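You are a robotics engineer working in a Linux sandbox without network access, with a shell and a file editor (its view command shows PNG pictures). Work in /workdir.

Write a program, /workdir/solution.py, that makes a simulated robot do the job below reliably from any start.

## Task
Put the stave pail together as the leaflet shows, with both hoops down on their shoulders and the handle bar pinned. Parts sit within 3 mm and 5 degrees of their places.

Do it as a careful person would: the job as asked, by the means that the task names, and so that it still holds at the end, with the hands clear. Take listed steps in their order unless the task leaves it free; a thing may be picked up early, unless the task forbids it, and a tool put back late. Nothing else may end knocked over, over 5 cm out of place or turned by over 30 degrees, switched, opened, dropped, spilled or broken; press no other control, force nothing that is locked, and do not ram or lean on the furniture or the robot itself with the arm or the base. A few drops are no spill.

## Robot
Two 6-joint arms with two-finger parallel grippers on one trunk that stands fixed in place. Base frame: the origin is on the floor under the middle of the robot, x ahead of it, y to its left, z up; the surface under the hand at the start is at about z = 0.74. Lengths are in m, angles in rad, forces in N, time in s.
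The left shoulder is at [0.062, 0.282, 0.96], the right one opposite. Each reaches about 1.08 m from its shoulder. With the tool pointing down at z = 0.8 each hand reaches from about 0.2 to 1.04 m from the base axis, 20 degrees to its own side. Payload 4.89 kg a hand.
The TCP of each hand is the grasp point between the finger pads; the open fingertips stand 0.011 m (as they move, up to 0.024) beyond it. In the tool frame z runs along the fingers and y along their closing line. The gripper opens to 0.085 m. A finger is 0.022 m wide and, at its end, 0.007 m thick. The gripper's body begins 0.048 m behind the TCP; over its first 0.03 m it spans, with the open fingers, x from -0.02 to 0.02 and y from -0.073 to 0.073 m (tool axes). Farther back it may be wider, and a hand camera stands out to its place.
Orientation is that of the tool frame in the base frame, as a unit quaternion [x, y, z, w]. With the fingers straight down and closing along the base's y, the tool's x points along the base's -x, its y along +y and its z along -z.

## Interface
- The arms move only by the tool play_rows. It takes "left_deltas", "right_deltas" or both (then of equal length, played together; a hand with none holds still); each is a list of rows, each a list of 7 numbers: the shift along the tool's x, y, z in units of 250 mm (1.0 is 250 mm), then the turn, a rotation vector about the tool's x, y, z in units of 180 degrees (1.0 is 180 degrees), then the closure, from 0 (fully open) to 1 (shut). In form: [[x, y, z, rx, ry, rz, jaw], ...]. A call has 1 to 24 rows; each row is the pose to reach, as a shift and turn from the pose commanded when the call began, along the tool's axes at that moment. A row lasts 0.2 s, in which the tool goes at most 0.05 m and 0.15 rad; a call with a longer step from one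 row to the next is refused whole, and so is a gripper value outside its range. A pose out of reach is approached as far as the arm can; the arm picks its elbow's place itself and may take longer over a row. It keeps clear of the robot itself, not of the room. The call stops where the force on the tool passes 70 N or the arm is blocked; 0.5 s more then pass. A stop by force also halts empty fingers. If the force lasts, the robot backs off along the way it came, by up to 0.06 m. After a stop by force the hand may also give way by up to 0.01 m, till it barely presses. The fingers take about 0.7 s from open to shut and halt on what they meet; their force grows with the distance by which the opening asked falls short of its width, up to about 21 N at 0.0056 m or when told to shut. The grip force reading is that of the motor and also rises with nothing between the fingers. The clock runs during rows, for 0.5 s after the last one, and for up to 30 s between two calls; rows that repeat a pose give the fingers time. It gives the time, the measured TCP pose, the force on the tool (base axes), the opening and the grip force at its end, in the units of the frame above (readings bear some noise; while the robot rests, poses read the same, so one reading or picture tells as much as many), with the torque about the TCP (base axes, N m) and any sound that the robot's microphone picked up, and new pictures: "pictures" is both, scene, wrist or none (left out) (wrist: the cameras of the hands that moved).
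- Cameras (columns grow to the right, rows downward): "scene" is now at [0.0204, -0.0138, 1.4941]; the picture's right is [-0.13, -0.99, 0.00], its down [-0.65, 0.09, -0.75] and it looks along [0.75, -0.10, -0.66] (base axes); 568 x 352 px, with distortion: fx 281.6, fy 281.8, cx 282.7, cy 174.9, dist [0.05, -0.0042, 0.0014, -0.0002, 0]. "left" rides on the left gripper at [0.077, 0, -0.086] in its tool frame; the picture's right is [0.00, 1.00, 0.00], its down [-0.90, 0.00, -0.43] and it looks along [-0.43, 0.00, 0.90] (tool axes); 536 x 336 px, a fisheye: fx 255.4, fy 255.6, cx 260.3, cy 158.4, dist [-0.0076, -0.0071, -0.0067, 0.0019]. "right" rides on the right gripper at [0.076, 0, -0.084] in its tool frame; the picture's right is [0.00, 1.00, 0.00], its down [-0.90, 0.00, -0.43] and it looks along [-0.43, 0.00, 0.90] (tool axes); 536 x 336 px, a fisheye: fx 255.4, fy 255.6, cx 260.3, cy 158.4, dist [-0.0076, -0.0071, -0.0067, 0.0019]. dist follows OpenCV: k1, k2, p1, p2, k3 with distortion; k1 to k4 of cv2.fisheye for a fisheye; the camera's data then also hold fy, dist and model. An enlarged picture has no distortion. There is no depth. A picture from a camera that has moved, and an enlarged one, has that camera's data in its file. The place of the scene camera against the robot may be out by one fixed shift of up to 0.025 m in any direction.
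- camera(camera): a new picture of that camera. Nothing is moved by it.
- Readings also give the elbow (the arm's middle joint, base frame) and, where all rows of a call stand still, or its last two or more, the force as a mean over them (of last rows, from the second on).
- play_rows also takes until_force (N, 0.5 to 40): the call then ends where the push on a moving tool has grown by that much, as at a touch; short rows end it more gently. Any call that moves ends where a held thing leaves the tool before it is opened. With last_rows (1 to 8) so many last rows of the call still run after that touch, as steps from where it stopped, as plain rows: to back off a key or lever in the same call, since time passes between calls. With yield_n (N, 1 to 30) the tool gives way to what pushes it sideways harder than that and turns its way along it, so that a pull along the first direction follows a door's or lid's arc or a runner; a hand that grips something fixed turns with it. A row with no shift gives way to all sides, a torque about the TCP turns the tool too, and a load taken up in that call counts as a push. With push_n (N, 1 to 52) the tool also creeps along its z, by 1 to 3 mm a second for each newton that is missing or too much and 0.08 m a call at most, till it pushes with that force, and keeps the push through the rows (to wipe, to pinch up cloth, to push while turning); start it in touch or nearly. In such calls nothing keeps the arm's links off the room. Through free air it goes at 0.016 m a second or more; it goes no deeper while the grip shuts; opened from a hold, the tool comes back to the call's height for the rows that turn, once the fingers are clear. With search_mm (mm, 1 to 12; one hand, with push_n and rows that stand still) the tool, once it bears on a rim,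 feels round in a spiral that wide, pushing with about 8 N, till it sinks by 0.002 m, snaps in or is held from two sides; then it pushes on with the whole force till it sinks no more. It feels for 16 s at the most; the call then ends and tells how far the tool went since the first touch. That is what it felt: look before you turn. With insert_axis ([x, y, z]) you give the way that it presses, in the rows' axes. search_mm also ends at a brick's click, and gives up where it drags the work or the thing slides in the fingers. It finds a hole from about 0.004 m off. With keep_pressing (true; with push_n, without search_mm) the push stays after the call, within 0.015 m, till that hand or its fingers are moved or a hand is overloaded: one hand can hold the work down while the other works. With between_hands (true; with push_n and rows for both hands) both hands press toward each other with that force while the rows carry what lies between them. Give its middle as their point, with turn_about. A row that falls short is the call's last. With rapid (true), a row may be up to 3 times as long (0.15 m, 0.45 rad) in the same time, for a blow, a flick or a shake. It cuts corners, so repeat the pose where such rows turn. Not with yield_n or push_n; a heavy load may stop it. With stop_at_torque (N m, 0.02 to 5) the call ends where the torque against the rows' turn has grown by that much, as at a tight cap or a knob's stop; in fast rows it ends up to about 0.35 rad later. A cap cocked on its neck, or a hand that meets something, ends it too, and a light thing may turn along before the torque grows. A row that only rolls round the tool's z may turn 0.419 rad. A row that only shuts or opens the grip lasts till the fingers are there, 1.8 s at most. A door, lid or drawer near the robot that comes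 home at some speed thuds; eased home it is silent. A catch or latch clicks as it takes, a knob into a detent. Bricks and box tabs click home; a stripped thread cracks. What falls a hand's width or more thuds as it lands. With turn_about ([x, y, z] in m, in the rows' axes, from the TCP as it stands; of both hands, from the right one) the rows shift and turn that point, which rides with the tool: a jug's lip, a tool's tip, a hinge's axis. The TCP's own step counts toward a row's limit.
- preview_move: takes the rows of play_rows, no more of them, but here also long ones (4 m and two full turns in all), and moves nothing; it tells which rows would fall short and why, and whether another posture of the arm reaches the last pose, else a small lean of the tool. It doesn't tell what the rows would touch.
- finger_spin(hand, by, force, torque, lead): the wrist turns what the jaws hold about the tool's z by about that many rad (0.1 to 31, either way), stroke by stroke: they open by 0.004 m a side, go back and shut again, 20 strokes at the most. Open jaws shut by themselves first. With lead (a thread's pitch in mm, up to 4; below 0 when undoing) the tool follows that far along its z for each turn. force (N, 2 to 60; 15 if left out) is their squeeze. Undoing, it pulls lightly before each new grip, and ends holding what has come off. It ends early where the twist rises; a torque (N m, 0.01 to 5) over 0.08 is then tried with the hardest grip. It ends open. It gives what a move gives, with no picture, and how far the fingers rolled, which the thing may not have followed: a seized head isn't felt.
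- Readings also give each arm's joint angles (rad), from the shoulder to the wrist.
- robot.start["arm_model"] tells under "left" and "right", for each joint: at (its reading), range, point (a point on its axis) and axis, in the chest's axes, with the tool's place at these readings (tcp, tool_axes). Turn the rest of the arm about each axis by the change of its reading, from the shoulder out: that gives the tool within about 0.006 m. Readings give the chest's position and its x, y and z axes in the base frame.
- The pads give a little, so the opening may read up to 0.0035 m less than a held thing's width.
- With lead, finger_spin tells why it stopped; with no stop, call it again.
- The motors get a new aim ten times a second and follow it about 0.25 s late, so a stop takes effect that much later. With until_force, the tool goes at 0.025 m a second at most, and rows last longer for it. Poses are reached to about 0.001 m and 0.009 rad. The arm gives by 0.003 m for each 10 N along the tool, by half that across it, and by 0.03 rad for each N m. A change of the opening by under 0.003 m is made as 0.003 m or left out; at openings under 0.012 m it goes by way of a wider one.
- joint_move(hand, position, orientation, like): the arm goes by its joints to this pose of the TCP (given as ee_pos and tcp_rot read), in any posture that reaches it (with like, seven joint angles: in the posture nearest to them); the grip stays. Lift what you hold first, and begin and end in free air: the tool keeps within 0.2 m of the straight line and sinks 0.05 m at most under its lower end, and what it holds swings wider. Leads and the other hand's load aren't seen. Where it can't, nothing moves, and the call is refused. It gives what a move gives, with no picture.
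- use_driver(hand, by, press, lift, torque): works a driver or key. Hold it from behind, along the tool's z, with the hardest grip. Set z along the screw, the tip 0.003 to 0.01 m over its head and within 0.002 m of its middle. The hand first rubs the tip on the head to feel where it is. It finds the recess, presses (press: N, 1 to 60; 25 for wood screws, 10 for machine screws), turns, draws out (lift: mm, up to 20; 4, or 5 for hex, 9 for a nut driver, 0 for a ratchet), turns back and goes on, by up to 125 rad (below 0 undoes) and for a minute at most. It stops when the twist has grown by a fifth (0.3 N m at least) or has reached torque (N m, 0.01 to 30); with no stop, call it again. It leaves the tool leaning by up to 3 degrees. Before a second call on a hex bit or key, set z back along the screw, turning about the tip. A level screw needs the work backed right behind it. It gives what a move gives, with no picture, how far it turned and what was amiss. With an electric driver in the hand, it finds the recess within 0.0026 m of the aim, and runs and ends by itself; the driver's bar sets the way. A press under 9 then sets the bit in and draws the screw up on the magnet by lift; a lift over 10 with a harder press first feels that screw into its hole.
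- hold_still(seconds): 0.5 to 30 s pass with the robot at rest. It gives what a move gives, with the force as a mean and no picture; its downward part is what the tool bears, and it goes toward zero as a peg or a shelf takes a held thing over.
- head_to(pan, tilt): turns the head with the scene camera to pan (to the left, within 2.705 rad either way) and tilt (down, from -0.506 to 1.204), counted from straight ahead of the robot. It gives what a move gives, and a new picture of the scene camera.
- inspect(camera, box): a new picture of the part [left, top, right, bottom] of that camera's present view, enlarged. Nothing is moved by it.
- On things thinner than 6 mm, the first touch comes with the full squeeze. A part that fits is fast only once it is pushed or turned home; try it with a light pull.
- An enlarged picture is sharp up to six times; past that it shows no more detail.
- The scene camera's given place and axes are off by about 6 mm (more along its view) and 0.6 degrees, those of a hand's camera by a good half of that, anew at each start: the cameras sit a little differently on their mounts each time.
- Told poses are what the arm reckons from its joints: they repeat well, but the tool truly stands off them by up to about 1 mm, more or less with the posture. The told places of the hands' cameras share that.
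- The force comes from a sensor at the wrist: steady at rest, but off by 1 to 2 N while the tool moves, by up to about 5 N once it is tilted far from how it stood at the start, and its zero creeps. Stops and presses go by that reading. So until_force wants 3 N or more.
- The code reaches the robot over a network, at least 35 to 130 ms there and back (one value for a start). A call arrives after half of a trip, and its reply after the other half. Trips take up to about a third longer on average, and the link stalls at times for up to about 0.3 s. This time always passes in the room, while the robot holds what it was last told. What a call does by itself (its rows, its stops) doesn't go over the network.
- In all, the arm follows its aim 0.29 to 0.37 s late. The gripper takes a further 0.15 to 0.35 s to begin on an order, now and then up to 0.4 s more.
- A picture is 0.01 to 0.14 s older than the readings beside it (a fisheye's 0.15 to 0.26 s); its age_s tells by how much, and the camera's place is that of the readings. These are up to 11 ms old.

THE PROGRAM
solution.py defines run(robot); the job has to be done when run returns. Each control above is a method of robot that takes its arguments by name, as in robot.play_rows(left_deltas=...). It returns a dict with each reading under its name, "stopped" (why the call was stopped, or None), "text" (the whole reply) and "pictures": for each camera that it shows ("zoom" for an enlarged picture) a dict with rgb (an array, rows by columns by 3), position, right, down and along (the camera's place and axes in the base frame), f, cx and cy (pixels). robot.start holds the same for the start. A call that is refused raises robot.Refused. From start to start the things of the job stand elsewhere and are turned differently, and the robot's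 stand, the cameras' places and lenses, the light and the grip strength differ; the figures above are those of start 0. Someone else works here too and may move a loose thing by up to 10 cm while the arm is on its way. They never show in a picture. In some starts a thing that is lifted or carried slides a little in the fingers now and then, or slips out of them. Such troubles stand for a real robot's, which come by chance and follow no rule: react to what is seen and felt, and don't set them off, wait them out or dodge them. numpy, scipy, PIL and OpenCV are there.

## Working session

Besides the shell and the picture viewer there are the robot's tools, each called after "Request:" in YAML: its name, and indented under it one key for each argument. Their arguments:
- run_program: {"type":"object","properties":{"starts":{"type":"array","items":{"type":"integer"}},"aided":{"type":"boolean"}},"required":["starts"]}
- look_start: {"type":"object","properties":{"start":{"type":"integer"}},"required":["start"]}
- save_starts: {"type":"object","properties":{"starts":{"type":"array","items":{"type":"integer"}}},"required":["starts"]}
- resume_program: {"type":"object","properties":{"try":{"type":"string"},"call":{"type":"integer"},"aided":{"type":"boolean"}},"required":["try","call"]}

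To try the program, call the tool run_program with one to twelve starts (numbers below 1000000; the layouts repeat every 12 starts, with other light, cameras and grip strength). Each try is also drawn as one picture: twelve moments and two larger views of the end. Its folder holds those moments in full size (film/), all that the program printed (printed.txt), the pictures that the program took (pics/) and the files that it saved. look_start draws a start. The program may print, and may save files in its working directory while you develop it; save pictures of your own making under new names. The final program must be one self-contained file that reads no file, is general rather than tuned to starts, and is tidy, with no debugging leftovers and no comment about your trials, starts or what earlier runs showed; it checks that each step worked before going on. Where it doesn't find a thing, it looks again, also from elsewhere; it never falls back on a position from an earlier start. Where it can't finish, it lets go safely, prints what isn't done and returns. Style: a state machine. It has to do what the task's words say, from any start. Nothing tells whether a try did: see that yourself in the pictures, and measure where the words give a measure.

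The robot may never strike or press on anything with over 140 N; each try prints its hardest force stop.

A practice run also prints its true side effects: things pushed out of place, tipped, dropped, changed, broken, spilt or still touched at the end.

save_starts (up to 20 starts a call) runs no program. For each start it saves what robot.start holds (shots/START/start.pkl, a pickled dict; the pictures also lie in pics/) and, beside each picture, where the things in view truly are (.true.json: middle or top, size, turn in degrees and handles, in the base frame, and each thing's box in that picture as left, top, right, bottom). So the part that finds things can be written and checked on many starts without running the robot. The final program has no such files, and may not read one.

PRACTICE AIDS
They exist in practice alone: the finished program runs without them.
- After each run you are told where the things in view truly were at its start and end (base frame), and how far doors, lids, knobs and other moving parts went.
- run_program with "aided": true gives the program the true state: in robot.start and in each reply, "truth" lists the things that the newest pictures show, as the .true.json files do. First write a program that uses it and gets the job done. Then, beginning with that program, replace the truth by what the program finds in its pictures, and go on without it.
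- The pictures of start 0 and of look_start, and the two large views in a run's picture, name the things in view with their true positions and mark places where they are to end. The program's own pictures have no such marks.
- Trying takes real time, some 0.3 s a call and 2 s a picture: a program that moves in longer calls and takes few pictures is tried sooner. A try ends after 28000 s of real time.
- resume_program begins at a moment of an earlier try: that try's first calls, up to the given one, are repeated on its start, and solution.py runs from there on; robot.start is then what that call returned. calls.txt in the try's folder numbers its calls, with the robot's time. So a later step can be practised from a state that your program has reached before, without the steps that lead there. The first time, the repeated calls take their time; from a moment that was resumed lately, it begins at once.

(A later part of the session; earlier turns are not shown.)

```bash
cd /workdir; cat src/a_geom.py src/b_camera.py src/c_shapes.py
```

```text
import functools
import itertools
import math

import cv2
import numpy as np
from scipy import ndimage, optimize
from scipy.sparse import csgraph
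from scipy.spatial import ConvexHull, cKDTree
from scipy.spatial.transform import Rotation

# ---------------------------------------------------------------- geometry

EX, EY, EZ = np.eye(3)
DOWN = np.diag([-1.0, 1.0, -1.0])


def unit(v):
    v = np.asarray(v, float)
    return v / (np.linalg.norm(v, axis=-1, keepdims=True) + 1e-12)


def rot(vec):
    return cv2.Rodrigues(np.asarray(vec, float).reshape(3, 1))[0]


def rotvec(R):
    return Rotation.from_matrix(R).as_rotvec()


def pose(p=(0, 0, 0), R=None):
    T = np.eye(4)
    T[:3, 3] = p
    if R is not None:
        T[:3, :3] = R
    return T


def turned(vec):
    return pose(R=rot(vec))


def inv(T):
    return pose(-T[:3, :3].T @ T[:3, 3], T[:3, :3].T)


def apply(T, pts):
    return pts @ T[:3, :3].T + T[:3, 3]


def shifted(T, d):
    return pose(T[:3, 3] + d, T[:3, :3])


def nudged(T, d):
    """T moved by the twist d (shift, then rotation vector) in its own axes."""
    return T @ pose(d[:3], rot(d[3:]))


def twist(A, B):
    D = inv(A) @ B
    return np.r_[D[:3, 3], rotvec(D[:3, :3])]


def gap(A, B):
    d = twist(A, B)
    return np.linalg.norm(d[:3]), np.linalg.norm(d[3:])


def between(A, B, t):
    return nudged(A, twist(A, B) * t)


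def frame(z, x):
    z = unit(z)
    x = unit(x - z * (x @ z))
    return np.column_stack([x, np.cross(z, x), z])


def heading(a):
    return np.array([math.cos(a), math.sin(a), 0.0])


def yaw_of(T):
    return math.atan2(T[1, 0], T[0, 0])


def tilt_of(T):
    return math.acos(np.clip(T[2, 2], -1, 1))


def wrap(a, period=2 * math.pi):
    return (a + period / 2) % period - period / 2


def axis_turns(axis, angles):
    return Rotation.from_rotvec(np.outer(angles, axis)).as_matrix()


# -------------------------------------------------------------- kinematics

class Kinematics:
    """Closed-form model of one arm; the right arm is the left one's mirror image."""

    JOINTS = [0, 1, 3, 4, 5, 6]

    def __init__(self, model, chest):
        point = np.array(model["point"])[self.JOINTS]
        axis = np.array(model["axis"])[self.JOINTS]
        side = axis[1]
        flat = lambda v: np.linalg.norm(v - side * (v @ side))
        self.chest = chest
        self.sign = math.copysign(1.0, point[0, 1])
        self.mirror = np.array([1.0, self.sign, 1.0])
        self.base = np.r_[point[0, :2], point[1, 2]] * self.mirror
        self.upper = flat(point[2] - point[1])
        self.fore = flat(point[3] - point[2])
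        self.offset = abs((point[4] - point[0]) @ side)
        self.knuckle = (point[5] - point[4]) @ axis[4] * self.sign
        self.hand = abs((np.array(model["tcp"]) - point[4]) @ axis[5])
        self.limits = np.array(model["range"])[self.JOINTS]

    def forward(self, q):
        """Tool poses and link points (shoulder, elbow, three wrist joints) for rows of joint angles."""
        q = np.atleast_2d(q)
        swing = axis_turns(EZ, -q[:, 0])
        ex, ey = swing[:, :, 0], swing[:, :, 1]
        up = lambda a: ex * np.sin(a)[:, None] + EZ * np.cos(a)[:, None]
        pitch = q[:, 1] + q[:, 2] - q[:, 3]
        R = swing @ axis_turns(EY, pitch) @ axis_turns(EX, q[:, 4] - math.pi / 2) @ axis_turns(EZ, q[:, 5]) @ DOWN
        elbow = self.base + self.upper * up(q[:, 1])
        wrist1 = elbow + self.fore * up(q[:, 1] + q[:, 2])
        wrist2 = wrist1 - self.offset * ey
        wrist3 = wrist2 + self.knuckle * up(pitch + math.pi / 2)
        T = np.tile(np.eye(4), (len(q), 1, 1))
        T[:, :3, 3] = (wrist3 + self.hand * R[:, :, 2]) * self.mirror
        T[:, :3, :3] = R * np.outer(self.mirror, self.mirror)
        links = np.stack([np.broadcast_to(self.base, elbow.shape), elbow, wrist1, wrist2, wrist3], 1)
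        return self.chest @ T, apply(self.chest, links * self.mirror)

    def inverse(self, T):
        """Joint angles for tool poses, and for each whether it is comfortably within reach."""
        T = inv(self.chest) @ np.reshape(T, (-1, 4, 4))
        R = T[:, :3, :3] * np.outer(self.mirror, self.mirror)
        w = T[:, :3, 3] * self.mirror - self.hand * R[:, :, 2] - self.base
        rho = np.maximum(np.hypot(w[:, 0], w[:, 1]), self.offset + 1e-6)
        psi = np.arctan2(w[:, 1], w[:, 0]) + np.arcsin(self.offset / rho)
        local = axis_turns(EZ, -psi) @ R
        z = local[:, :, 2]
        q5 = np.arccos(np.clip(-z[:, 1], -1, 1))
        pitch = np.arctan2(-z[:, 0], -z[:, 2])
        roll = axis_turns(EX, math.pi / 2 - q5) @ axis_turns(EY, -pitch) @ local @ DOWN
        out = np.sqrt(rho ** 2 - self.offset ** 2) - self.knuckle * np.cos(pitch)
        up = w[:, 2] + self.knuckle * np.sin(pitch)
        bend = (out ** 2 + up ** 2 - self.upper ** 2 - self.fore ** 2) / (2 * self.upper * self.fore)
        q3 = np.arccos(np.clip(bend, -1, 1))
        q2 = np.arctan2(out, up) - np.arctan2(self.fore * np.sin(q3), self.upper + self.fore * np.cos(q3))
        q = np.column_stack([-psi, q2, q3, q2 + q3 - pitch, q5, np.arctan2(roll[:, 1, 0], roll[:, 0, 0])])
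        ok = np.all((q > self.limits[:, 0] + 0.06) & (q < self.limits[:, 1] - 0.06), 1)
        return q, ok & (q3 > 0.25) & (np.sin(q5) > 0.3)
from a_geom import *  # dev

# ----------------------------------------------------------------- cameras

TABLE_COLOUR = np.array([100.0, 122.0, 106.0])


class View:
    """One picture with its lens and place, and the robot's own parts that may show in it."""

    def __init__(self, picture, mount, hands=(), balls=()):
        self.rgb = picture["rgb"]
        self.told = pose(picture["position"], tidy(np.array([picture[k] for k in ("right", "down", "along")]).T))
        self.focal = np.array([picture["f"], picture.get("fy", picture["f"])])
        self.centre = np.array([picture["cx"], picture["cy"]]) - 0.5
        self.model = picture.get("model")
        self.dist = picture.get("dist")
        self.mount = mount
        self.jitter = Correction(0.0007, 0.001)
        self.hands, self.balls = hands, balls
        self.size = np.array(self.rgb.shape[1::-1])
        self.cache = {}

    @property
    def pose(self):
        return self.told @ self.mount.T @ self.jitter.T

    def pixels(self, c):
        """Pixels of points given in the camera's own axes."""
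        if self.model == "fisheye":
            r = np.hypot(c[..., 0], c[..., 1]) + 1e-9
            t = np.arctan2(r, c[..., 2])
            k, s = self.dist, np.minimum(t * t, 1.6)
            scale = t * (1 + s * (k[0] + s * (k[1] + s * (k[2] + s * k[3])))) / r
            return c[..., :2] * scale[..., None] * self.focal + self.centre
        n = c[..., :2] / np.maximum(c[..., 2:], 1e-3)
        if self.model == "radial":
            k, x, y = self.dist, n[..., 0], n[..., 1]
            s = np.minimum(x * x + y * y, 4)
            g = 1 + s * (k[0] + s * (k[1] + s * k[4]))
            n = np.stack([x * g + 2 * k[2] * x * y + k[3] * (s + 2 * x * x),
                          y * g + k[2] * (s + 2 * y * y) + 2 * k[3] * x * y], -1)
        return n * self.focal + self.centre

    def project(self, pts):
        return self.pixels(apply(inv(self.pose), pts))

    def rays(self, px):
        n = (np.asarray(px, float) - self.centre) / self.focal
        if self.model == "fisheye":
            r = np.linalg.norm(n, axis=-1) + 1e-9
            t, k = r, self.dist
            for _ in range(4):
                s = np.minimum(t * t, 1.6)
                t = r / (1 + s * (k[0] + s * (k[1] + s * (k[2] + s * k[3]))))
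            c = np.concatenate([n * (np.sin(t) / r)[..., None], np.cos(t)[..., None]], -1)
        else:
            c = np.concatenate([n, np.ones_like(n[..., :1])], -1)
            for _ in range(5 if self.model else 0):
                c[..., :2] += (px - self.pixels(c)) / self.focal
        return unit(c) @ self.pose[:3, :3].T

    def on_plane(self, px, z):
        d, o = self.rays(px), self.pose[:3, 3]
        return o + d * ((z - o[2]) / np.minimum(d[..., 2], -1e-3))[..., None]

    def inside(self, px, margin=0):
        return np.all((px >= margin) & (px <= self.size - 1 - margin), -1)


def tidy(R):
    u, _, vt = np.linalg.svd(R)
    return u @ vt


class Correction:
    """A small unknown error in a camera's told place, and how large it is likely to be."""

    def __init__(self, shift, turn):
        self.T = np.eye(4)
        self.spread = (shift,) * 3 + (turn,) * 3


class Mount(Correction):
    """What all pictures of one camera share."""

    def __init__(self, shift, turn):
        super().__init__(shift, turn)
        self.table_colour = TABLE_COLOUR


def sample(image, px, mode=cv2.INTER_LINEAR, outside=0):
    flat = np.asarray(px, np.float32).reshape(-1, 2)
    padded = np.zeros((-(-max(len(flat), 1) // 512) * 512, 2), np.float32)
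    padded[:len(flat)] = flat
    out = cv2.remap(image, padded.reshape(-1, 512, 2), None, mode, borderValue=(outside,) * 4)
    return out.reshape((-1,) + image.shape[2:])[:len(flat)].reshape(px.shape[:-1] + image.shape[2:])
from b_camera import *  # dev

# ------------------------------------------------------- shapes of the parts

MM = 0.001
FACETS = 12
FACET = 2 * math.pi / FACETS
APOTHEM = 64.0 * MM                                  # pail's axis to a seated stave's inner face
STAVE_RADII = np.array([80.0, 77.3, 74.5]) * MM      # outer face: foot, middle and top section
SHOULDERS = np.array([42.0, 88.0]) * MM
STAVE_LENGTH = {"short": 120 * MM, "long": 178 * MM}
EYE_Z, EYE = 157 * MM, 15.2 * MM                     # the square hole of a long stave
RIM_FOOT, FLOOR, PLATE_EDGE, PLATE_TOP, RIM_TOP = np.array([4.0, 14.0, 24.0, 26.3, 27.9]) * MM
PLATE_FLAT, PLATE, RIM = np.array([61.9, 63.7, 82.6]) * MM
HOOPS = {"wide": [80.1 * MM, 24 * MM], "narrow": [77.7 * MM, 15 * MM]}     # outer radius, height
HOOP_WALL = 1.3 * MM
BAR_SIDE, BAR_END, BAR_NECK, BAR_HOLE = np.array([14.0, 97.3, -82.2, 81.2]) * MM
PIN_SHAFT, PIN_HEAD, PIN_R, PIN_HEAD_R = np.array([27.0, 26.0, 2.9, 6.8]) * MM
RACK = np.array([92.6, 59.2, 9, 19.5, 52.75, 27.75, 3.5]) * MM
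BLOCK = np.array([20.2, 22.0]) * MM
LEAFLET = np.array([420, 148.5, 261, 200]) * MM


class Shape:
    """A solid made of convex pieces: edge samples for fitting, planes for hiding, points for clearance."""

    def __init__(self, pieces, step=4 * MM, edges=True):
        self.pieces = [np.asarray(p, float) for p in pieces]
        hulls = [ConvexHull(p) for p in self.pieces]
        planes = [np.unique(np.round(h.equations, 6), axis=0) for h in hulls]
        most = max(len(p) for p in planes)
        self.planes = np.array([np.vstack([p] + [p[:1]] * (most - len(p))) for p in planes])
        corners = np.vstack(self.pieces)
        self.low, self.high = corners.min(0), corners.max(0)
        self.middle = (self.low + self.high) / 2
        self.radius = np.linalg.norm(corners - self.middle, axis=1).max()
        self.edges = np.zeros((0, 13))
        skin = []
        for i, hull in enumerate(hulls):
            skin.append(hull_skin(hull, step))
            if edges:
                rows = hull_edges(hull, step)
                buried = np.delete(self.depths(rows[:, :3]), i, 1) < 0.2 * MM
                self.edges = np.vstack([self.edges, rows[~buried.any(1)]])
        skin = np.vstack(skin)
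        self.skin = thinned(skin, 0.7 * step)
        self.sparse = thinned(skin, 7 * MM)

    def depths(self, pts):
        """For each point and piece, how far outside it the point lies (negative inside)."""
        flat = self.planes.reshape(-1, 4)
        return (pts @ flat[:, :3].T + flat[:, 3]).reshape(len(pts), *self.planes.shape[:2]).max(2)

    def hides(self, eye, pts, grow):
        """Whether the solid, grown by `grow`, lies between the eye and each point."""
        flat = self.planes.reshape(-1, 4)
        start = flat[:, :3] @ eye + flat[:, 3] - grow
        rate = (pts - eye) @ flat[:, :3].T
        t = -start / np.where(np.abs(rate) < 1e-9, 1e-9, rate)
        size = (len(pts),) + self.planes.shape[:2]
        enter = np.where(rate < 0, t, 0.0).reshape(size).max(2)
        leave = np.where(rate >= 0, t, 1.0).reshape(size).min(2)
        return (enter < np.minimum(leave, 1.0)).any(1)

    def add_line(self, a, b, n1, n2, crease=0.0, step=4 * MM):
        self.edges = np.vstack([self.edges, edge_rows(np.array(a, float), np.array(b, float), n1, n2, crease, step)])

    def add_circle(self, centre, radius, up, out, crease=0.0, count=72):
        """An edge round z whose faces look along z by `up` and away from the axis by `out`."""
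        a = (np.arange(count) + 0.5) * 2 * math.pi / count
        r = np.column_stack([np.cos(a), np.sin(a), 0 * a])
        rows = np.column_stack([centre + radius * r, np.cross(EZ, r), 0 * r + up * EZ, out * r, 0 * a + crease])
        self.edges = np.vstack([self.edges, rows])


def thinned(pts, step):
    return pts[np.unique(np.round(pts / step), axis=0, return_index=True)[1]]


def edge_rows(a, b, n1, n2, crease, step):
    """Samples along an edge: point, direction, both faces' normals, weight where it is no outline."""
    count = max(1, round(np.linalg.norm(b - a) / step))
    t = (np.arange(count)[:, None] + 0.5) / count
    return np.hstack([a + t * (b - a), np.tile(np.r_[unit(b - a), n1, n2, crease], (count, 1))])


def hull_edges(hull, step):
    rows = []
    for i, (corners, others) in enumerate(zip(hull.simplices, hull.neighbors)):
        for k, j in enumerate(others):
            n1, n2 = hull.equations[i, :3], hull.equations[j, :3]
            a, b = hull.points[np.delete(corners, k)]
            if j > i and n1 @ n2 < 0.9998 and np.linalg.norm(a - b) > 0.6 * step:
                rows.append(edge_rows(a, b, n1, n2, 0.0, step))
    return np.vstack(rows + [np.zeros((0, 13))])


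def hull_skin(hull, step):
    pts = [hull.points]
    for a, b, c in hull.points[hull.simplices]:
        n = int(max(np.linalg.norm(b - a), np.linalg.norm(c - a), np.linalg.norm(c - b)) / (0.7 * step)) + 1
        u, v = np.nonzero(np.add.outer(np.arange(n + 1), np.arange(n + 1)) <= n)
        pts.append(a + np.outer(u / n, b - a) + np.outer(v / n, c - a))
    return np.vstack(pts)


def cuboid(x, y, z):
    return np.array([[a, b, c] for a in x for b in y for c in z], float)


def layers(*rings):
    """Corners of a convex piece from (outline in x and y, z) pairs."""
    return np.vstack([np.column_stack([ring, np.full(len(ring), z)]) for ring, z in rings])


def polygon(radius, count, turn=0.0):
    a = turn + np.arange(count) * 2 * math.pi / count
    return radius * np.column_stack([np.cos(a), np.sin(a)])


def ring_pieces(outer, inner, z0, z1, count=18):
    o, i = polygon(outer, count), polygon(inner, count)
    quads = [np.array([o[k - 1], o[k], i[k], i[k - 1]]) for k in range(count)]
    return [layers((q, z0), (q, z1)) for q in quads]


def stave_outline(radius, inset=0.0, seam=0.2 * MM):
    half = FACET / 2
    side = seam + inset
    a = np.linspace(-1, 1, 5) * (half - side / radius)
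    arc = np.column_stack([np.sin(a), np.cos(a)]) * (radius - inset) - [0, APOTHEM]
    x = (APOTHEM + inset / 2) * math.tan(half) - side
    return np.vstack([arc, [[x, inset / 2], [-x, inset / 2]]])


def stave_shape(kind):
    """x across, y from the inner face outward, z from the foot up."""
    top = STAVE_LENGTH[kind]
    foot, waist, neck = (stave_outline(r) for r in STAVE_RADII)
    shape = Shape([layers((stave_outline(STAVE_RADII[0], 1.6 * MM), 0), (foot, 2 * MM), (foot, SHOULDERS[0])),
                   layers((waist, SHOULDERS[0]), (waist, SHOULDERS[1])),
                   layers((neck, SHOULDERS[1]), (neck, top - 4.5 * MM), (stave_outline(STAVE_RADII[2], 2 * MM), top))])
    e = shape.edges
    step = (np.abs(e[:, 2, None] - SHOULDERS).min(1) < 0.1 * MM) & (e[:, 1] > 8 * MM)
    e[step, 12] = 1.0
    if kind == "long":
        h = EYE / 2
        for y, n in ((0.0, -EY), (STAVE_RADII[2] - APOTHEM - 0.3 * MM, EY)):
            for s in (-1, 1):
                shape.add_line((s * h, y, EYE_Z - h), (s * h, y, EYE_Z + h), n, n, 1.0, 3 * MM)
                shape.add_line((-h, y, EYE_Z + s * h), (h, y, EYE_Z + s * h), n, n, 1.0, 3 * MM)
    return shape


def bottom_shape():
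    corner = 1 / math.cos(FACET / 2)
    plate, top = polygon(PLATE * corner, FACETS, FACET / 2), polygon(PLATE_FLAT * corner, FACETS, FACET / 2)
    disc = polygon(RIM - MM, 18)
    core = layers((plate, FLOOR), (plate, PLATE_EDGE), (top, PLATE_TOP))
    shape = Shape([core, layers((0.9 * disc, 0), (disc, RIM_FOOT), (disc, FLOOR))]
                  + ring_pieces(RIM, RIM - HOOP_WALL, RIM_FOOT, RIM_TOP), edges=False)
    rows = hull_edges(ConvexHull(core), 5 * MM)
    rows = rows[np.abs(rows[:, 5]) < 0.1]
    rows[:, 12] = 0.5
    shape.edges = rows
    shape.add_circle(RIM_TOP * EZ, RIM, 1, 1, count=96)
    shape.add_circle(RIM_FOOT * EZ, RIM, -1, 1, count=96)
    return shape


def hoop_shape(kind):
    radius, height = HOOPS[kind]
    shape = Shape(ring_pieces(radius, radius - HOOP_WALL, 0, height), edges=False)
    for z, up in ((height, 1), (0, -1)):
        shape.add_circle(z * EZ, radius, up, 1)
        shape.add_circle(z * EZ, radius - HOOP_WALL, up, -1)
    return shape


def bar_shape():
    """x from the head to the tip, z along the pin's hole."""
    h = BAR_SIDE / 2
    shaft = np.vstack([cuboid((BAR_NECK, BAR_END - 4.5 * MM), (-h, h), (-h, h)),
                       cuboid((BAR_END,), (-4.2 * MM, 4.2 * MM), (-4.2 * MM, 4.2 * MM))])
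    shape = Shape([cuboid((-BAR_END, BAR_NECK), (-15 * MM, 15 * MM), (-h, h)), shaft])
    for up in (-1, 1):
        shape.add_circle(np.array([BAR_HOLE, 0, up * h]), 3.6 * MM, up, 0, 1.0, 12)
    return shape


def pin_shape():
    """z from the tip to the head."""
    disc = lambda r: polygon(r, 16)
    top = PIN_SHAFT + PIN_HEAD
    return Shape([layers((disc(1.9 * MM), 0), (disc(PIN_R), 4 * MM), (disc(PIN_R), PIN_SHAFT)),
                  layers((disc(PIN_HEAD_R), PIN_SHAFT), (disc(PIN_HEAD_R), top - 2.5 * MM), (disc(4.7 * MM), top))],
                 step=2 * MM)


def rack_shape():
    length, width, floor, top, outer, inner, rail = RACK
    x = (-length, length)
    rails = [cuboid(x, (y - rail, y + rail), (floor, top)) for y in (-outer, -inner, inner, outer)]
    return Shape([cuboid(x, (-width, width), (0, floor))] + rails, step=5 * MM)


def leaflet_shape():
    """x from the front edge to the back; only the printed sheet has edges."""
    width, depth, height, foot = LEAFLET
    corners = [np.array([x, y, z]) for x, z in ((0, 0.003), (depth, height)) for y in (-width / 2, width / 2)]
    shape = Shape([corners + [c + [0.004, 0, -0.003] for c in corners] + list(cuboid((foot,), (-width / 2, width / 2), (0,)))],
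                  step=7 * MM, edges=False)
    face = unit([-height, 0, depth])
    for i, j in ((0, 1), (1, 3), (3, 2), (2, 0)):
        shape.add_line(corners[i], corners[j], face, -face - np.cross(face, unit(corners[j] - corners[i])) * 0.1, 1.0, 8 * MM)
    return shape


def part_shapes():
    shapes = {kind: stave_shape(kind) for kind in STAVE_LENGTH}
    shapes.update({kind: hoop_shape(kind) for kind in HOOPS})
    block = Shape([cuboid((-BLOCK[0], BLOCK[0]), (-BLOCK[0], BLOCK[0]), (0, BLOCK[1]))])
    shapes.update(bottom=bottom_shape(), bar=bar_shape(), pin=pin_shape(), rack=rack_shape(), block=block,
                  leaflet=leaflet_shape())
    return shapes


SHAPES = part_shapes()


class Thing:
    def __init__(self, kind, T, shape=None):
        self.kind, self.T, self.shape = kind, T, shape or SHAPES[kind]
        self.score = self.visible = 0.0

    @property
    def middle(self):
        return apply(self.T, self.shape.middle)

    @property
    def skin(self):
        return apply(self.T, self.shape.skin)

    def at(self, T):
        return Thing(self.kind, T, self.shape)


# -------------------------------------------------------- shape of the robot

OPEN = 85 * MM


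def fingertip(width):
    """How far the fingertips stand beyond the TCP at this opening."""
    return math.sqrt((57.5 * MM) ** 2 - (min(width, OPEN) / 2 - 5.5 * MM) ** 2) - 33 * MM


def gripper_boxes(width):
    """Rows of (x0, x1, y0, y1, z0, z1) in the tool frame, for y >= 0; the pad comes first."""
    h, tip = width / 2 / MM, fingertip(width) / MM
    return MM * np.array([
        (-11, 11, h, h + 7, tip - 38, tip),
        (-7.5, 7.5, h + 6, h + 13.5, tip - 40, tip - 5),
        (-13.5, 13.5, h + 1, h + 18, tip - 50, tip - 38),
        (-14, 14, h + 1, h + 31, tip - 60, tip - 44),
        (-19.5, 19.5, h / 2, h + 14, -90, tip - 56),
        (-14, 14, h, min(h + 41, 75), tip - 76, tip - 58),
        (-14, 14, 0, 62 + 0.3 * h, -100, tip - 74),
        (-19.5, 19.5, 0, 42, -100, -48),
        (-40, 40, 0, 42, -205, -88),
        (-57, -35, 0, 17, -127, -78),
        (35, 103, 0, 17, -130, -78)])


def gripper_corners(width, grow=0.0):
    """The corners of the gripper's boxes, both halves."""
    boxes = gripper_boxes(width) + grow * np.array([-1, 1] * 3)
    half = np.stack([boxes[:, [x, y, z]] for x in (0, 1) for y in (2, 3) for z in (4, 5)], 1)
    return np.vstack([half, half * [1, -1, 1]])


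@functools.lru_cache(maxsize=None)
def gripper_skin(millimetres):
    hulls = [ConvexHull(corners) for corners in gripper_corners(millimetres * MM)]
    return thinned(np.vstack([hull_skin(hull, 7 * MM) for hull in hulls]), 4 * MM)


def gripper_gaps(local, width):
    """Distances from points in the tool frame to the gripper, negative inside it."""
    boxes = gripper_boxes(width)
    p = np.stack([local[..., 0], np.abs(local[..., 1]), local[..., 2]], -1)[..., None, :]
    d = np.maximum(boxes[:, 0::2] - p, p - boxes[:, 1::2])
    return (np.sqrt((np.maximum(d, 0) ** 2).sum(-1)) + np.minimum(d.max(-1), 0)).min(-1)


TRUNK, TRUNK_RADIUS = np.outer(np.arange(0.6, 1.6, 0.12), EZ), 0.15
BALL_RADII = np.array([0.065] * 6 + [0.068] * 2 + [0.048] * 7 + [0.058] * 5)


def arm_balls(links):
    """Centres of the balls that cover an arm, for rows of link points."""
    shoulder, elbow, first, second, third = np.moveaxis(links, -2, 0)
    inward = second - first
    row = lambda a, b, ts: [a + t * (b - a) for t in ts]
    return np.stack(row(shoulder + inward, elbow + inward, np.linspace(0, 1, 6)) + [elbow + inward / 2]
                    + row(elbow, first, np.arange(8) / 8) + row(first, second, (0, 0.5))
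                    + row(second, third, (0, 0.5, 1)), -2)
```

```bash
cd /workdir; cat src/d_fit.py src/e_motion.py
```

```text
from c_shapes import *  # dev

# ------------------------------------------------------------------ colours

WOOD, PINE, RED, TABLE = range(4)


def ramp(v, low, high):
    return np.clip((v - low) / (high - low), 0, 1)


def cached(function):
    def lookup(view):
        if function.__name__ not in view.cache:
            view.cache[function.__name__] = function(view)
        return view.cache[function.__name__]
    return lookup


def balanced(view):
    """The picture's red, green and blue with colour cast and brightness set by the green of the table."""
    rgb = cv2.GaussianBlur(view.rgb.astype(np.float32), (0, 0), 0.7)
    if "gain" not in view.cache:
        thin = rgb[::3, ::3].reshape(-1, 3) + 6
        r, g, b = np.log(thin).T
        green = (r - g < 0.08) & (g > b) & (g > 4.1) & (2 * g - r - b > 0.13)
        if green.mean() > 0.08:
            view.mount.table_colour = np.median(thin[green], 0) - 6
        view.cache["gain"] = (TABLE_COLOUR / view.mount.table_colour).astype(np.float32)
    return cv2.split(rgb * view.cache["gain"])


@cached
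def colours(view):
    """Per pixel, from 0 to 255: any wood, pale wood, red, table."""
    r, g, b = balanced(view)
    wood = ramp((r - b) / (r + b + 20), 0.09, 0.17) * ramp((r - g) / (r + g + 20), -0.01, 0.02)
    hue = (g - b) / np.maximum(r - b, 8)
    pine = wood * ramp(hue - 0.001 * (np.clip(r, 110, 215) - 200), 0.52, 0.58)
    red = ramp((r - g) / (r + g + 20), 0.14, 0.2) * ramp(hue, 0.27, 0.2)
    table = ramp((g - r) / (r + g + 20), 0.01, 0.04) * ramp((g - b) / (g + b + 20), -0.005, 0.02)
    return (255 * cv2.merge([wood, pine, red, table])).astype(np.uint8)


@cached
def contrast(view):
    """Channels, in sixteenths, in which a part's edge stands out and a shadow's edge hardly does."""
    r, g, b = balanced(view)
    return (16 * cv2.merge([0.13 * (r + g + b), r - g, 0.8 * (g - b)])).astype(np.int16)


@cached
def unmasked(view):
    """255 where the camera sees past the robot itself and inside its image circle."""
    mask = np.full(view.rgb.shape[:2], 255, np.uint8)
    if view.model == "fisheye":
        lit = (cv2.blur(view.rgb, (3, 3)).max(2) > 14).astype(np.uint8)
        v, u = np.indices(mask.shape)
        rim = np.hypot(u - view.centre[0], v - view.centre[1]) > 0.9 * view.focal[0]
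        mask[rim & (cv2.erode(lit, np.ones((7, 7))) == 0)] = 0
    eye, along = view.pose[:3, 3], view.pose[:3, 2]
    solids = [apply(tool, corners) for tool, width in view.hands for corners in gripper_corners(width, 0.7 * MM)]
    for centre, radius in view.balls:
        solids.append(centre + polygon(radius, 12) @ frame(centre - eye, view.pose[:3, 0])[:, :2].T)
    for corners in solids:
        if (unit(corners - eye) @ along).min() > 0.15:
            paint(mask, view, corners, 0)
    return mask


def paint(image, view, corners, value):
    px = np.clip(view.project(corners), -4000, 4000)
    cv2.fillConvexPoly(image, cv2.convexHull(np.round(px * 8).astype(np.int32)), value, shift=3)


def silhouette(view, things):
    mask = np.zeros(view.rgb.shape[:2], np.uint8)
    for thing in things:
        for piece in thing.shape.pieces:
            paint(mask, view, apply(thing.T, piece), 1)
    return mask


# -------------------------------------------------------------- edge fitting

def hidden_by(things, eye, pts, grow=0.7 * MM):
    hidden = np.zeros(len(pts), bool)
    if len(things) and len(pts):
        sight = unit(pts - eye)
        to = np.array([t.middle for t in things]) - eye
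        miss = (to * to).sum(1) - (sight @ to.T) ** 2
        near = miss < np.array([t.shape.radius + grow for t in things]) ** 2
        for k in np.nonzero(near.any(0))[0]:
            rows = np.nonzero(near[:, k] & ~hidden)[0]
            back = inv(things[k].T)
            hidden[rows] = things[k].shape.hides(apply(back, eye), apply(back, pts[rows]), grow)
    return hidden


class Outline:
    """The edge samples of a thing that one view can see."""

    def __init__(self, thing, view, others):
        self.thing, self.view = thing, view
        eye = view.pose[:3, 3]
        local = apply(inv(thing.T), eye)
        e = thing.shape.edges
        sight = unit(local - e[:, :3])
        a, b = (e[:, 6:9] * sight).sum(1), (e[:, 9:12] * sight).sum(1)
        rim = a * b < 0
        keep = rim | ((e[:, 12] > 0) & (np.maximum(a, b) > 0.2))
        keep &= np.abs((e[:, 3:6] * sight).sum(1)) < 0.97
        e, rim, sight = e[keep], rim[keep], sight[keep]
        world = apply(thing.T, e[:, :3])
        px = view.project(world)
        rows = np.nonzero(view.inside(px, 4) & ((world - eye) @ view.pose[:3, 2] > 0.03))[0]
        if len(rows):
            rows = rows[sample(unmasked(view), px[rows]) > 250]
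            rows = rows[~thing.shape.hides(local, e[rows, :3] + 2 * MM * sight[rows], -0.3 * MM)]
            rows = rows[~hidden_by(others, eye, world[rows] + 1.5 * MM * unit(eye - world[rows]))]
        self.edges, self.rim = e[rows], rim[rows]
        self.weight = np.where(self.rim, 1.0, self.edges[:, 12])
        self.scale = np.linalg.norm(thing.middle - eye) / view.focal[0]

    def __len__(self):
        return len(self.edges)

    def locate(self):
        """Pixels, outward normals and the normal shift in pixels per metre in the camera's axes."""
        to_camera = inv(self.view.pose) @ self.thing.T
        R = to_camera[:3, :3]
        c = apply(to_camera, self.edges[:, :3])
        px = self.view.pixels(c[:, None] + 1e-4 * np.vstack([np.zeros(3), np.eye(3)]))
        slope = (px[:, 1:] - px[:, :1]) * 1e4
        along = unit(np.einsum("nk,nkj->nj", self.edges[:, 3:6] @ R.T, slope))
        normal = along[:, ::-1] * [1, -1]
        rate = np.einsum("nkj,nj->nk", slope, normal)
        sign = np.where((rate * ((self.edges[:, 6:9] + self.edges[:, 9:12]) @ R.T)).sum(1) < 0, -1.0, 1.0)[:, None]
        return c, px[:, 0], normal * sign, rate * sign

    def search(self, reach):
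        """Look along each sample's normal for the picture's edge: offset in pixels and how clear it is."""
        c, px, normal, rate = self.locate()
        n = int(np.clip(math.ceil(reach / self.scale), 2, 30))
        line = px[:, None] + np.arange(-n - 2, n + 3)[None, :, None] * normal[:, None]
        side = normal[:, None, ::-1] * [1.0, -1.0]
        image = contrast(self.view)
        profile = (sample(image, line + side) + sample(image, line - side)).astype(np.float32) / 16
        strength = np.linalg.norm(profile[:, 2:] - profile[:, :-2], axis=2) / 4
        free = sample(unmasked(self.view), line) > 250
        strength *= free[:, 2:] & free[:, :-2]
        mid, before, after = strength[:, 1:-1], strength[:, :-2], strength[:, 2:]
        steps = np.arange(-n, n + 1)
        own = sample(colours(self.view), line[:, 2:-2] - 2.5 * normal[:, None]) / 255
        plausible = np.where(self.rim[:, None], 1 - 0.85 * own[..., TABLE], 1.0)
        merit = np.sqrt(mid) * plausible * ((mid >= before) & (mid > after)) * np.exp(-0.6 * (steps / n) ** 2)
        best = merit.argmax(1)
        rows = np.arange(len(px))
        m, lo, hi = mid[rows, best], before[rows, best], after[rows, best]
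        offset = steps[best] + np.clip(0.5 * (lo - hi) / np.minimum(lo - 2 * m + hi, -1e-6), -0.5, 0.5)
        clear = ramp(m, 1.0, 5.0) * plausible[rows, best] * (merit[rows, best] > 0)
        return c, rate, offset, clear

    def equations(self, reach, pivot):
        """Weighted rows for the thing's twist about the pivot and for the camera's twist."""
        c, rate, offset, clear = self.search(reach)
        seen = inv(self.view.pose) @ pivot
        local = rate @ seen[:3, :3]
        J = np.hstack([local, np.cross(apply(inv(seen), c), local), -rate, -np.cross(c, rate)])
        noise = math.hypot(0.7, 0.25 * MM / self.scale)
        return J, offset, 0.25 * clear * self.weight / noise ** 2, max(reach / self.scale / 2.5, 0.8)

    def support(self):
        """Per sample, from 0 to 1: whether the picture has an edge where the model has it."""
        tolerance = max(0.9, 0.6 * MM / self.scale)
        _, _, offset, clear = self.search(2.5 * tolerance * self.scale)
        return clear * np.exp(-0.5 * (offset / tolerance) ** 2)


def outlines(thing, views, others=()):
    others = [o for o in others if o is not thing]
    corners = apply(thing.T, thing.shape.sparse[::8])
    found = [Outline(thing, view, others) for view in views if view.inside(view.project(corners)).any()]
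    return [o for o in found if len(o) >= 4]


def judge(thing, seen):
    """Share of the visible edges that the pictures bear out."""
    thing.visible = sum(o.weight.sum() for o in seen)
    thing.score = sum(o.support() @ o.weight for o in seen) / (thing.visible + 10)
    return thing.score


FREE = (0.02, 0.02, 0.02, 0.3, 0.3, 0.3)
FLAT = (0.02, 0.02, 0.001, 0.003, 0.003, 0.3)
COARSE, FINE = (8, 5, 3, 2, 1.2), (3, 2, 1.2, 1.0)


class Unknown:
    """The pose of things that move as one: how far it may be off about a pivot, by default in base axes."""

    def __init__(self, things, spread=FREE, pivot=None):
        self.things, self.spread = things, spread
        self.start = self.pivot = pose(things[0].middle) if pivot is None else pivot

    def move(self, d):
        motion = nudged(self.pivot, d) @ inv(self.pivot)
        self.pivot = motion @ self.pivot
        for thing in self.things:
            thing.T = motion @ thing.T


def adjust(unknowns, views, others=(), reaches=COARSE, camera=None):
    """Move things onto their edges in the views. `camera` names a correction of the views to find with them."""
    owner = {thing: i for i, unknown in enumerate(unknowns) for thing in unknown.things}
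    solids = list(owner) + [o for o in others if o not in owner]
    fixes = list(dict.fromkeys(getattr(v, camera) for v in views)) if camera else []
    prior = 1 / np.concatenate([item.spread for item in unknowns + fixes] + [(1e-9,) * 6]) ** 2
    seen = {}
    for k, reach in enumerate(reaches):
        if k % 2 == 0:
            seen = {thing: outlines(thing, views, solids) for thing in owner}
        blocks = []
        for thing, i in owner.items():
            for o in seen[thing]:
                j = len(unknowns) + (fixes.index(getattr(o.view, camera)) if camera else 0)
                blocks.append((np.r_[6 * i:6 * i + 6, 6 * j:6 * j + 6],) + o.equations(reach * MM, unknowns[i].pivot))
        pull = [twist(u.pivot, u.start) for u in unknowns] + [twist(f.T, np.eye(4)) for f in fixes]
        d = robust_step(blocks, prior, np.concatenate(pull + [np.zeros(6)])).reshape(-1, 6)
        for unknown, step in zip(unknowns, d):
            unknown.move(step)
        for fix, step in zip(fixes, d[len(unknowns):]):
            fix.T = nudged(fix.T, step)
    return [judge(thing, seen[thing]) for thing in owner]


def robust_step(blocks, prior, pull):
    """One least-squares step in which outlying edges fade out."""
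    d = np.zeros(len(prior))
    for _ in range(4):
        H, g = np.diag(prior), prior * pull
        for columns, J, offset, weight, band in blocks:
            weighted = J.T * (weight / (1 + ((offset - J @ d[columns]) / band) ** 2) ** 2)
            H[np.ix_(columns, columns)] += weighted @ J
            g[columns] += weighted @ offset
        d = np.linalg.solve(H, g)
    return d


def fit(thing, views, others=(), reaches=COARSE, spread=FREE, pivot=None):
    return adjust([Unknown([thing], spread, pivot)], views, others, reaches)[0]
from d_fit import *  # dev

# ---------------------------------------------------------------- the robot

class Trouble(Exception):
    """A step did not go as planned; looking again may mend it."""


class Arm:
    def __init__(self, side, start):
        chest = pose(start["chest position"], tidy(np.array(start["chest axes"]).T))
        self.side = side
        self.kin = Kinematics(start["arm_model"][side], chest)
        self.base = apply(chest, self.kin.base * self.kin.mirror)
        self.opening = OPEN
        self.load = self.grip = self.grasp = None
        self.read(start)

    def read(self, reply):
        value = lambda name: np.array(reply[self.side + "_" + name], float)
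        self.T = pose(value("ee_pos"), Rotation.from_quat(value("tcp_rot")).as_matrix())
        self.width, self.force = float(value("gripper_width")), value("force")
        self.balls = arm_balls(self.kin.forward(value("joint angles")[Kinematics.JOINTS])[1])[0]
        if self.load:
            self.load.T = self.T @ self.grip

    def reaches(self, poses):
        return self.kin.inverse(poses)[1].all()

    def joints(self, T):
        return self.kin.inverse(T)[0][0]

    def holding(self, T):
        """The tool pose that brings the load to T."""
        return T @ inv(self.grip)


class Rig:
    """The robot's controls in terms of poses in the base frame."""

    def __init__(self, robot):
        self.robot = robot
        self.arms = [Arm(side, robot.start) for side in ("left", "right")]
        self.mounts = {"left": Mount(0.004, 0.007), "right": Mount(0.004, 0.007), "scene": Mount(0.02, 0.012)}
        self.lenses = {name: self.view(name, robot.start["pictures"][name]) for name in self.mounts}
        self.lens_poses = {arm.side: inv(arm.T) @ self.lenses[arm.side].told for arm in self.arms}

    def other(self, arm):
        return self.arms[1 - self.arms.index(arm)]

    def absorb(self, reply):
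        for arm in self.arms:
            arm.read(reply)
        return reply["stopped"]

    def play(self, arm, poses, **options):
        """Run through the poses and come to rest on the last. Gives the reason of a stop, or None."""
        poses = list(poses) + [poses[-1]]
        for k in range(0, len(poses), 24):
            rows = [[*(d[:3] / 0.25), *(d[3:] / math.pi), 1 - arm.opening / OPEN]
                    for d in (twist(arm.T, T) for T in poses[k:k + 24])]
            try:
                reply = self.robot.play_rows(**{arm.side + "_deltas": np.array(rows).tolist()}, **options)
            except self.robot.Refused as refusal:
                raise Trouble(f"a move was refused: {refusal}")
            if self.absorb(reply):
                return reply["stopped"]
        return None

    def run(self, arm, poses):
        stop = self.play(arm, poses)
        if stop:
            raise Trouble(stop)

    def slide(self, arm, *goals, step=0.02):
        """Straight lines through free air."""
        self.run(arm, straight([arm.T, *goals], step))

    def feel(self, arm, *goals, force=4.0, step=0.005):
        """Straight lines that end at a touch. Tells whether there was one."""
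        stop = self.play(arm, straight([arm.T, *goals], step), until_force=force)
        if stop and "as much as was asked" not in stop:
            raise Trouble(stop)
        return bool(stop)

    def set_jaws(self, arm, opening):
        arm.opening = min(opening, OPEN)
        self.play(arm, [arm.T])

    def aim_head(self, target):
        x, y, z = target - self.lenses["scene"].pose[:3, 3]
        reply = self.robot.head_to(pan=math.atan2(y, x), tilt=min(math.atan2(-z, math.hypot(x, y)), 1.2))
        self.absorb(reply)
        return self.picture("scene")

    def view(self, camera, picture):
        return View(picture, self.mounts[camera], [(arm.T, arm.width) for arm in self.arms],
                    [ball for arm in self.arms for ball in zip(arm.balls, 1.15 * BALL_RADII)])

    def picture(self, camera):
        self.lenses[camera] = self.view(camera, self.robot.camera(camera=camera)["pictures"][camera])
        return self.lenses[camera]

    def lens(self, camera):
        """The camera as it now stands, without a new picture."""
        lens = self.lenses[camera]
        for arm in self.arms:
            if arm.side == camera:
                lens.told = arm.T @ self.lens_poses[camera]
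        return lens

    def zoom(self, camera, points, margin=0.012):
        """An enlarged picture of what lies round the points: a list of one view, or of none if they are out of sight."""
        lens = self.lens(camera)
        px = lens.project(points)
        px = px[lens.inside(px)]
        if len(px) < max(1, len(points) // 5):
            return []
        border = margin * lens.focal[0] / np.linalg.norm(points.mean(0) - lens.pose[:3, 3])
        low, high = px.min(0) - border, px.max(0) + border
        half = np.minimum(np.maximum((high - low) / 2, max(high - low) / 3.2), lens.size / 2 - 1)
        half = np.maximum(half, 30)
        centre = np.clip((low + high) / 2, half, lens.size - 1 - half)
        box = np.r_[centre - half, centre + half].round().astype(int).tolist()
        view = self.view(camera, self.robot.inspect(camera=camera, box=box)["pictures"]["zoom"])
        if "gain" in lens.cache:
            view.cache["gain"] = lens.cache["gain"]
        return [view]


def straight(poses, step):
    rows = []
    for A, B in zip(poses, poses[1:]):
        shift, turn = gap(A, B)
        n = max(1, math.ceil(max(shift / step, turn / min(0.12, 6 * step))))
        rows += [between(A, B, k / n) for k in range(1, n + 1)]
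    return rows


# ------------------------------------------------------- clearance and routes

class World:
    """What is known of the table and of all that is on it."""

    def __init__(self):
        self.table_z = 0.74
        self.table = np.array([[0.45, -0.5], [1.1, 0.65]])
        self.things = []
        self.clutter = np.zeros((0, 3))

    def room_gaps(self, pts):
        """Distances to the table top and to the walls behind the table and to its right."""
        return np.minimum(pts[..., 2] - self.table_z,
                          np.minimum(self.table[1, 0] - pts[..., 0], pts[..., 1] - self.table[0, 1]) + 0.05)

    def of_kind(self, *kinds):
        return [t for t in self.things if t.kind in kinds]


MARGIN = 0.025


class Space:
    """The clearance of an arm among the things. `beside` is the other arm, where it is to count."""

    def __init__(self, world, skip=(), beside=None):
        self.world = world
        clouds = [t.skin for t in world.things if t not in skip] + [world.clutter, TRUNK]
        self.balls, self.radii = TRUNK, np.full(len(TRUNK), TRUNK_RADIUS)
        if beside:
            clouds.append(apply(beside.T, gripper_skin(round(beside.width / MM))))
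            self.balls, self.radii = np.vstack([TRUNK, beside.balls]), np.r_[self.radii, BALL_RADII]
        self.points = np.vstack(clouds)
        self.tree = cKDTree(self.points, balanced_tree=False, compact_nodes=False)

    def near(self, pts, cap):
        return np.minimum(self.tree.query(pts, distance_upper_bound=cap)[0], cap)

    def load_gap(self, shape, T, cap=MARGIN):
        return self.near(apply(T, shape.sparse), cap).min()

    def hand_gap(self, T, width, cap=MARGIN):
        """The gripper against the things."""
        local = apply(inv(T), self.points)
        local = local[(local[:, 2] < 0.025 + cap) & (np.abs(local[:, 1]) < 0.075 + cap)
                      & (np.abs(local[:, 0] - 0.023) < 0.08 + cap) & (local[:, 2] > -0.205 - cap)]
        slim = (local[:, 2] > cap - 0.075) & (np.abs(local[:, 0]) > 0.02 + cap)
        return gripper_gaps(local[~slim], width).min(initial=cap)

    def arm_gaps(self, kin, q, width, cap=MARGIN):
        """For rows of joint angles: the links against everything, and the gripper against the robot."""
        T, links = kin.forward(q)
        balls = arm_balls(links)
        gaps = np.minimum(self.near(balls, cap + 0.07), self.world.room_gaps(balls)) - BALL_RADII
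        foreign = np.linalg.norm(balls[:, 1:, None] - self.balls, axis=3) - BALL_RADII[1:, None] - self.radii
        robot = np.concatenate([balls[:, :13], np.broadcast_to(self.balls, (len(T),) + self.balls.shape)], 1)
        hand = gripper_gaps((robot - T[:, None, :3, 3]) @ T[:, :3, :3], width) - np.r_[BALL_RADII[:13], self.radii]
        return np.minimum(np.minimum(gaps.min(1), foreign.min((1, 2))), np.minimum(hand.min(1), cap))

    def gaps(self, kin, q, width, carried=None):
        """For rows of joint angles: the least clearance of all, and the height of the lowest point over the table."""
        T = kin.forward(q)[0]
        place = lambda pts: pts @ T[:, :3, :3].transpose(0, 2, 1) + T[:, None, :3, 3]
        corners = gripper_corners(width)
        body = place(corners.reshape(-1, 3))
        gaps = self.arm_gaps(kin, q, width)
        if carried is not None:
            load = place(carried)
            body = np.concatenate([body, load], 1)
            robot = np.linalg.norm(load[:, ::10, None] - self.balls, axis=3) - self.radii
            gaps = np.minimum(gaps, np.minimum(self.near(load, MARGIN).min(1), robot.min((1, 2))))
        gaps = np.minimum(gaps, self.world.room_gaps(body).min(1))
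        radii = np.linalg.norm(corners[:, -1] - corners[:, 0], axis=1) / 2
        rough = (self.near(place(corners.mean(1)), MARGIN + radii.max()) - radii).min(1)
        for k in np.nonzero(rough < gaps)[0]:
            gaps[k] = min(gaps[k], self.hand_gap(T[k], width))
        return gaps, body[..., 2].min(1) - self.world.table_z


class Route:
    """A way for one arm through free air, made of straight pieces in joint space."""

    CRUISE = 0.15

    def __init__(self, space, arm, goal):
        self.space, self.arm, self.kin = space, arm, arm.kin
        self.width = arm.width if arm.load else max(arm.width, arm.opening)
        self.carried = apply(arm.grip, arm.load.shape.sparse) if arm.load else None
        self.ends = np.array([arm.T, goal])
        self.joints = self.kin.inverse(self.ends)[0]
        self.end_gaps, self.end_heights = space.gaps(self.kin, self.joints, self.width, self.carried)

    def piece(self, a, b, fineness=0.015):
        T = self.kin.forward(np.linspace(a, b, 7))[0]
        length = sum(max(shift + 0.15 * turn, 0.3 * turn) for shift, turn in map(gap, T, T[1:]))
        return np.linspace(a, b, max(2, math.ceil(length / fineness) + 1))

    def clear(self, q, high):
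        """Whether the rows keep the margin; near its ends the way may be as tight and as low as they are."""
        gaps, heights = self.space.gaps(self.kin, q, self.width, self.carried)
        away = self.kin.forward(q)[0][:, None, :3, 3] - self.ends[:, :3, 3]
        eased = np.minimum(self.end_gaps, np.maximum(self.end_gaps - 3 * MM, 0.6 * self.end_gaps)) - 0.5 * MM
        need = np.minimum((eased + 0.1 * np.linalg.norm(away, axis=2)).min(1), MARGIN - MM)
        floor = (self.end_heights - 0.02 + 1.2 * np.linalg.norm(away[..., :2], axis=2)).min(1)
        return (gaps >= need) & ((heights >= np.minimum(floor, self.CRUISE)) | (not high))

    def waypoints(self, count):
        """The two ends, raised and drawn-in poses near them, and random postures between those."""
        raised = [shifted(T, up * EZ + back * unit((self.arm.base - T[:3, 3]) * [1, 1, 0]))
                  for T in self.ends for up in (0.06, 0.12, 0.2) for back in (0, 0.06, 0.15)]
        q, ok = self.kin.inverse(raised)
        pool = np.vstack([self.joints, q[ok], self.kin.inverse(home_pose(self.arm))[0]])
        random = np.random.default_rng(count)
        a, b = pool[random.integers(len(pool), size=(2, count))]
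        mixed = a + random.random((count, 6)) * (b - a) + random.normal(0, 0.15, (count, 6))
        back, ok = self.kin.inverse(self.kin.forward(mixed)[0])
        return np.vstack([pool, mixed[ok & (np.abs(back - mixed).max(1) < 0.01)]])

    def search(self, high, count, patience):
        q = self.waypoints(count)
        q = q[self.clear(q, high) | (np.arange(len(q)) < 2)]
        cost = np.linalg.norm((q[:, None] - q) * [3, 3, 2.5, 1.3, 1.3, 1], axis=2) + 0.25
        known = set()
        while len(known) < patience:
            before = csgraph.dijkstra(cost, indices=1, return_predecessors=True)[1]
            if before[0] < 0:
                break
            path = [0]
            while path[-1] != 1:
                path.append(before[path[-1]])
            for a, b in zip(path, path[1:]):
                if (a, b) not in known:
                    known.add((a, b))
                    rows = self.piece(q[a], q[b])
                    if not (self.clear(rows[1::4], high).all() and self.clear(rows, high).all()):
                        cost[a, b] = cost[b, a] = 0
                        break
            else:
                return q[path]
        return None

    def rows(self):
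        for attempt in ((True, 10, 40), (False, 20, 60), (False, 120, 250)):
            path = self.search(*attempt)
            if path is not None:
                break
        else:
            raise Trouble(f"the {self.arm.side} arm finds no free way")
        rows = []
        for a, b in zip(path, path[1:]):
            q = self.piece(a, b)
            T = self.kin.forward(q)[0]
            gaps = self.space.gaps(self.kin, q, self.width, self.carried)[0]
            steps = np.array(list(map(gap, T, T[1:])))
            pace = np.clip(np.minimum(gaps[1:], gaps[:-1]) / MARGIN, 0.4, 1)
            time = np.r_[0, np.cumsum(np.maximum(steps[:, 0] / 0.042, steps[:, 1] / 0.13) / pace)]
            marks = np.linspace(0, time[-1], math.ceil(time[-1]) + 1)[1:]
            rows += list(self.kin.forward(a + np.outer(np.interp(marks, time, np.linspace(0, 1, len(q))), b - a))[0])
        return rows[:-1] + [self.ends[1]]


def home_pose(arm):
    return pose([0.42, 0.4 * arm.kin.sign, 1.15], DOWN)
```

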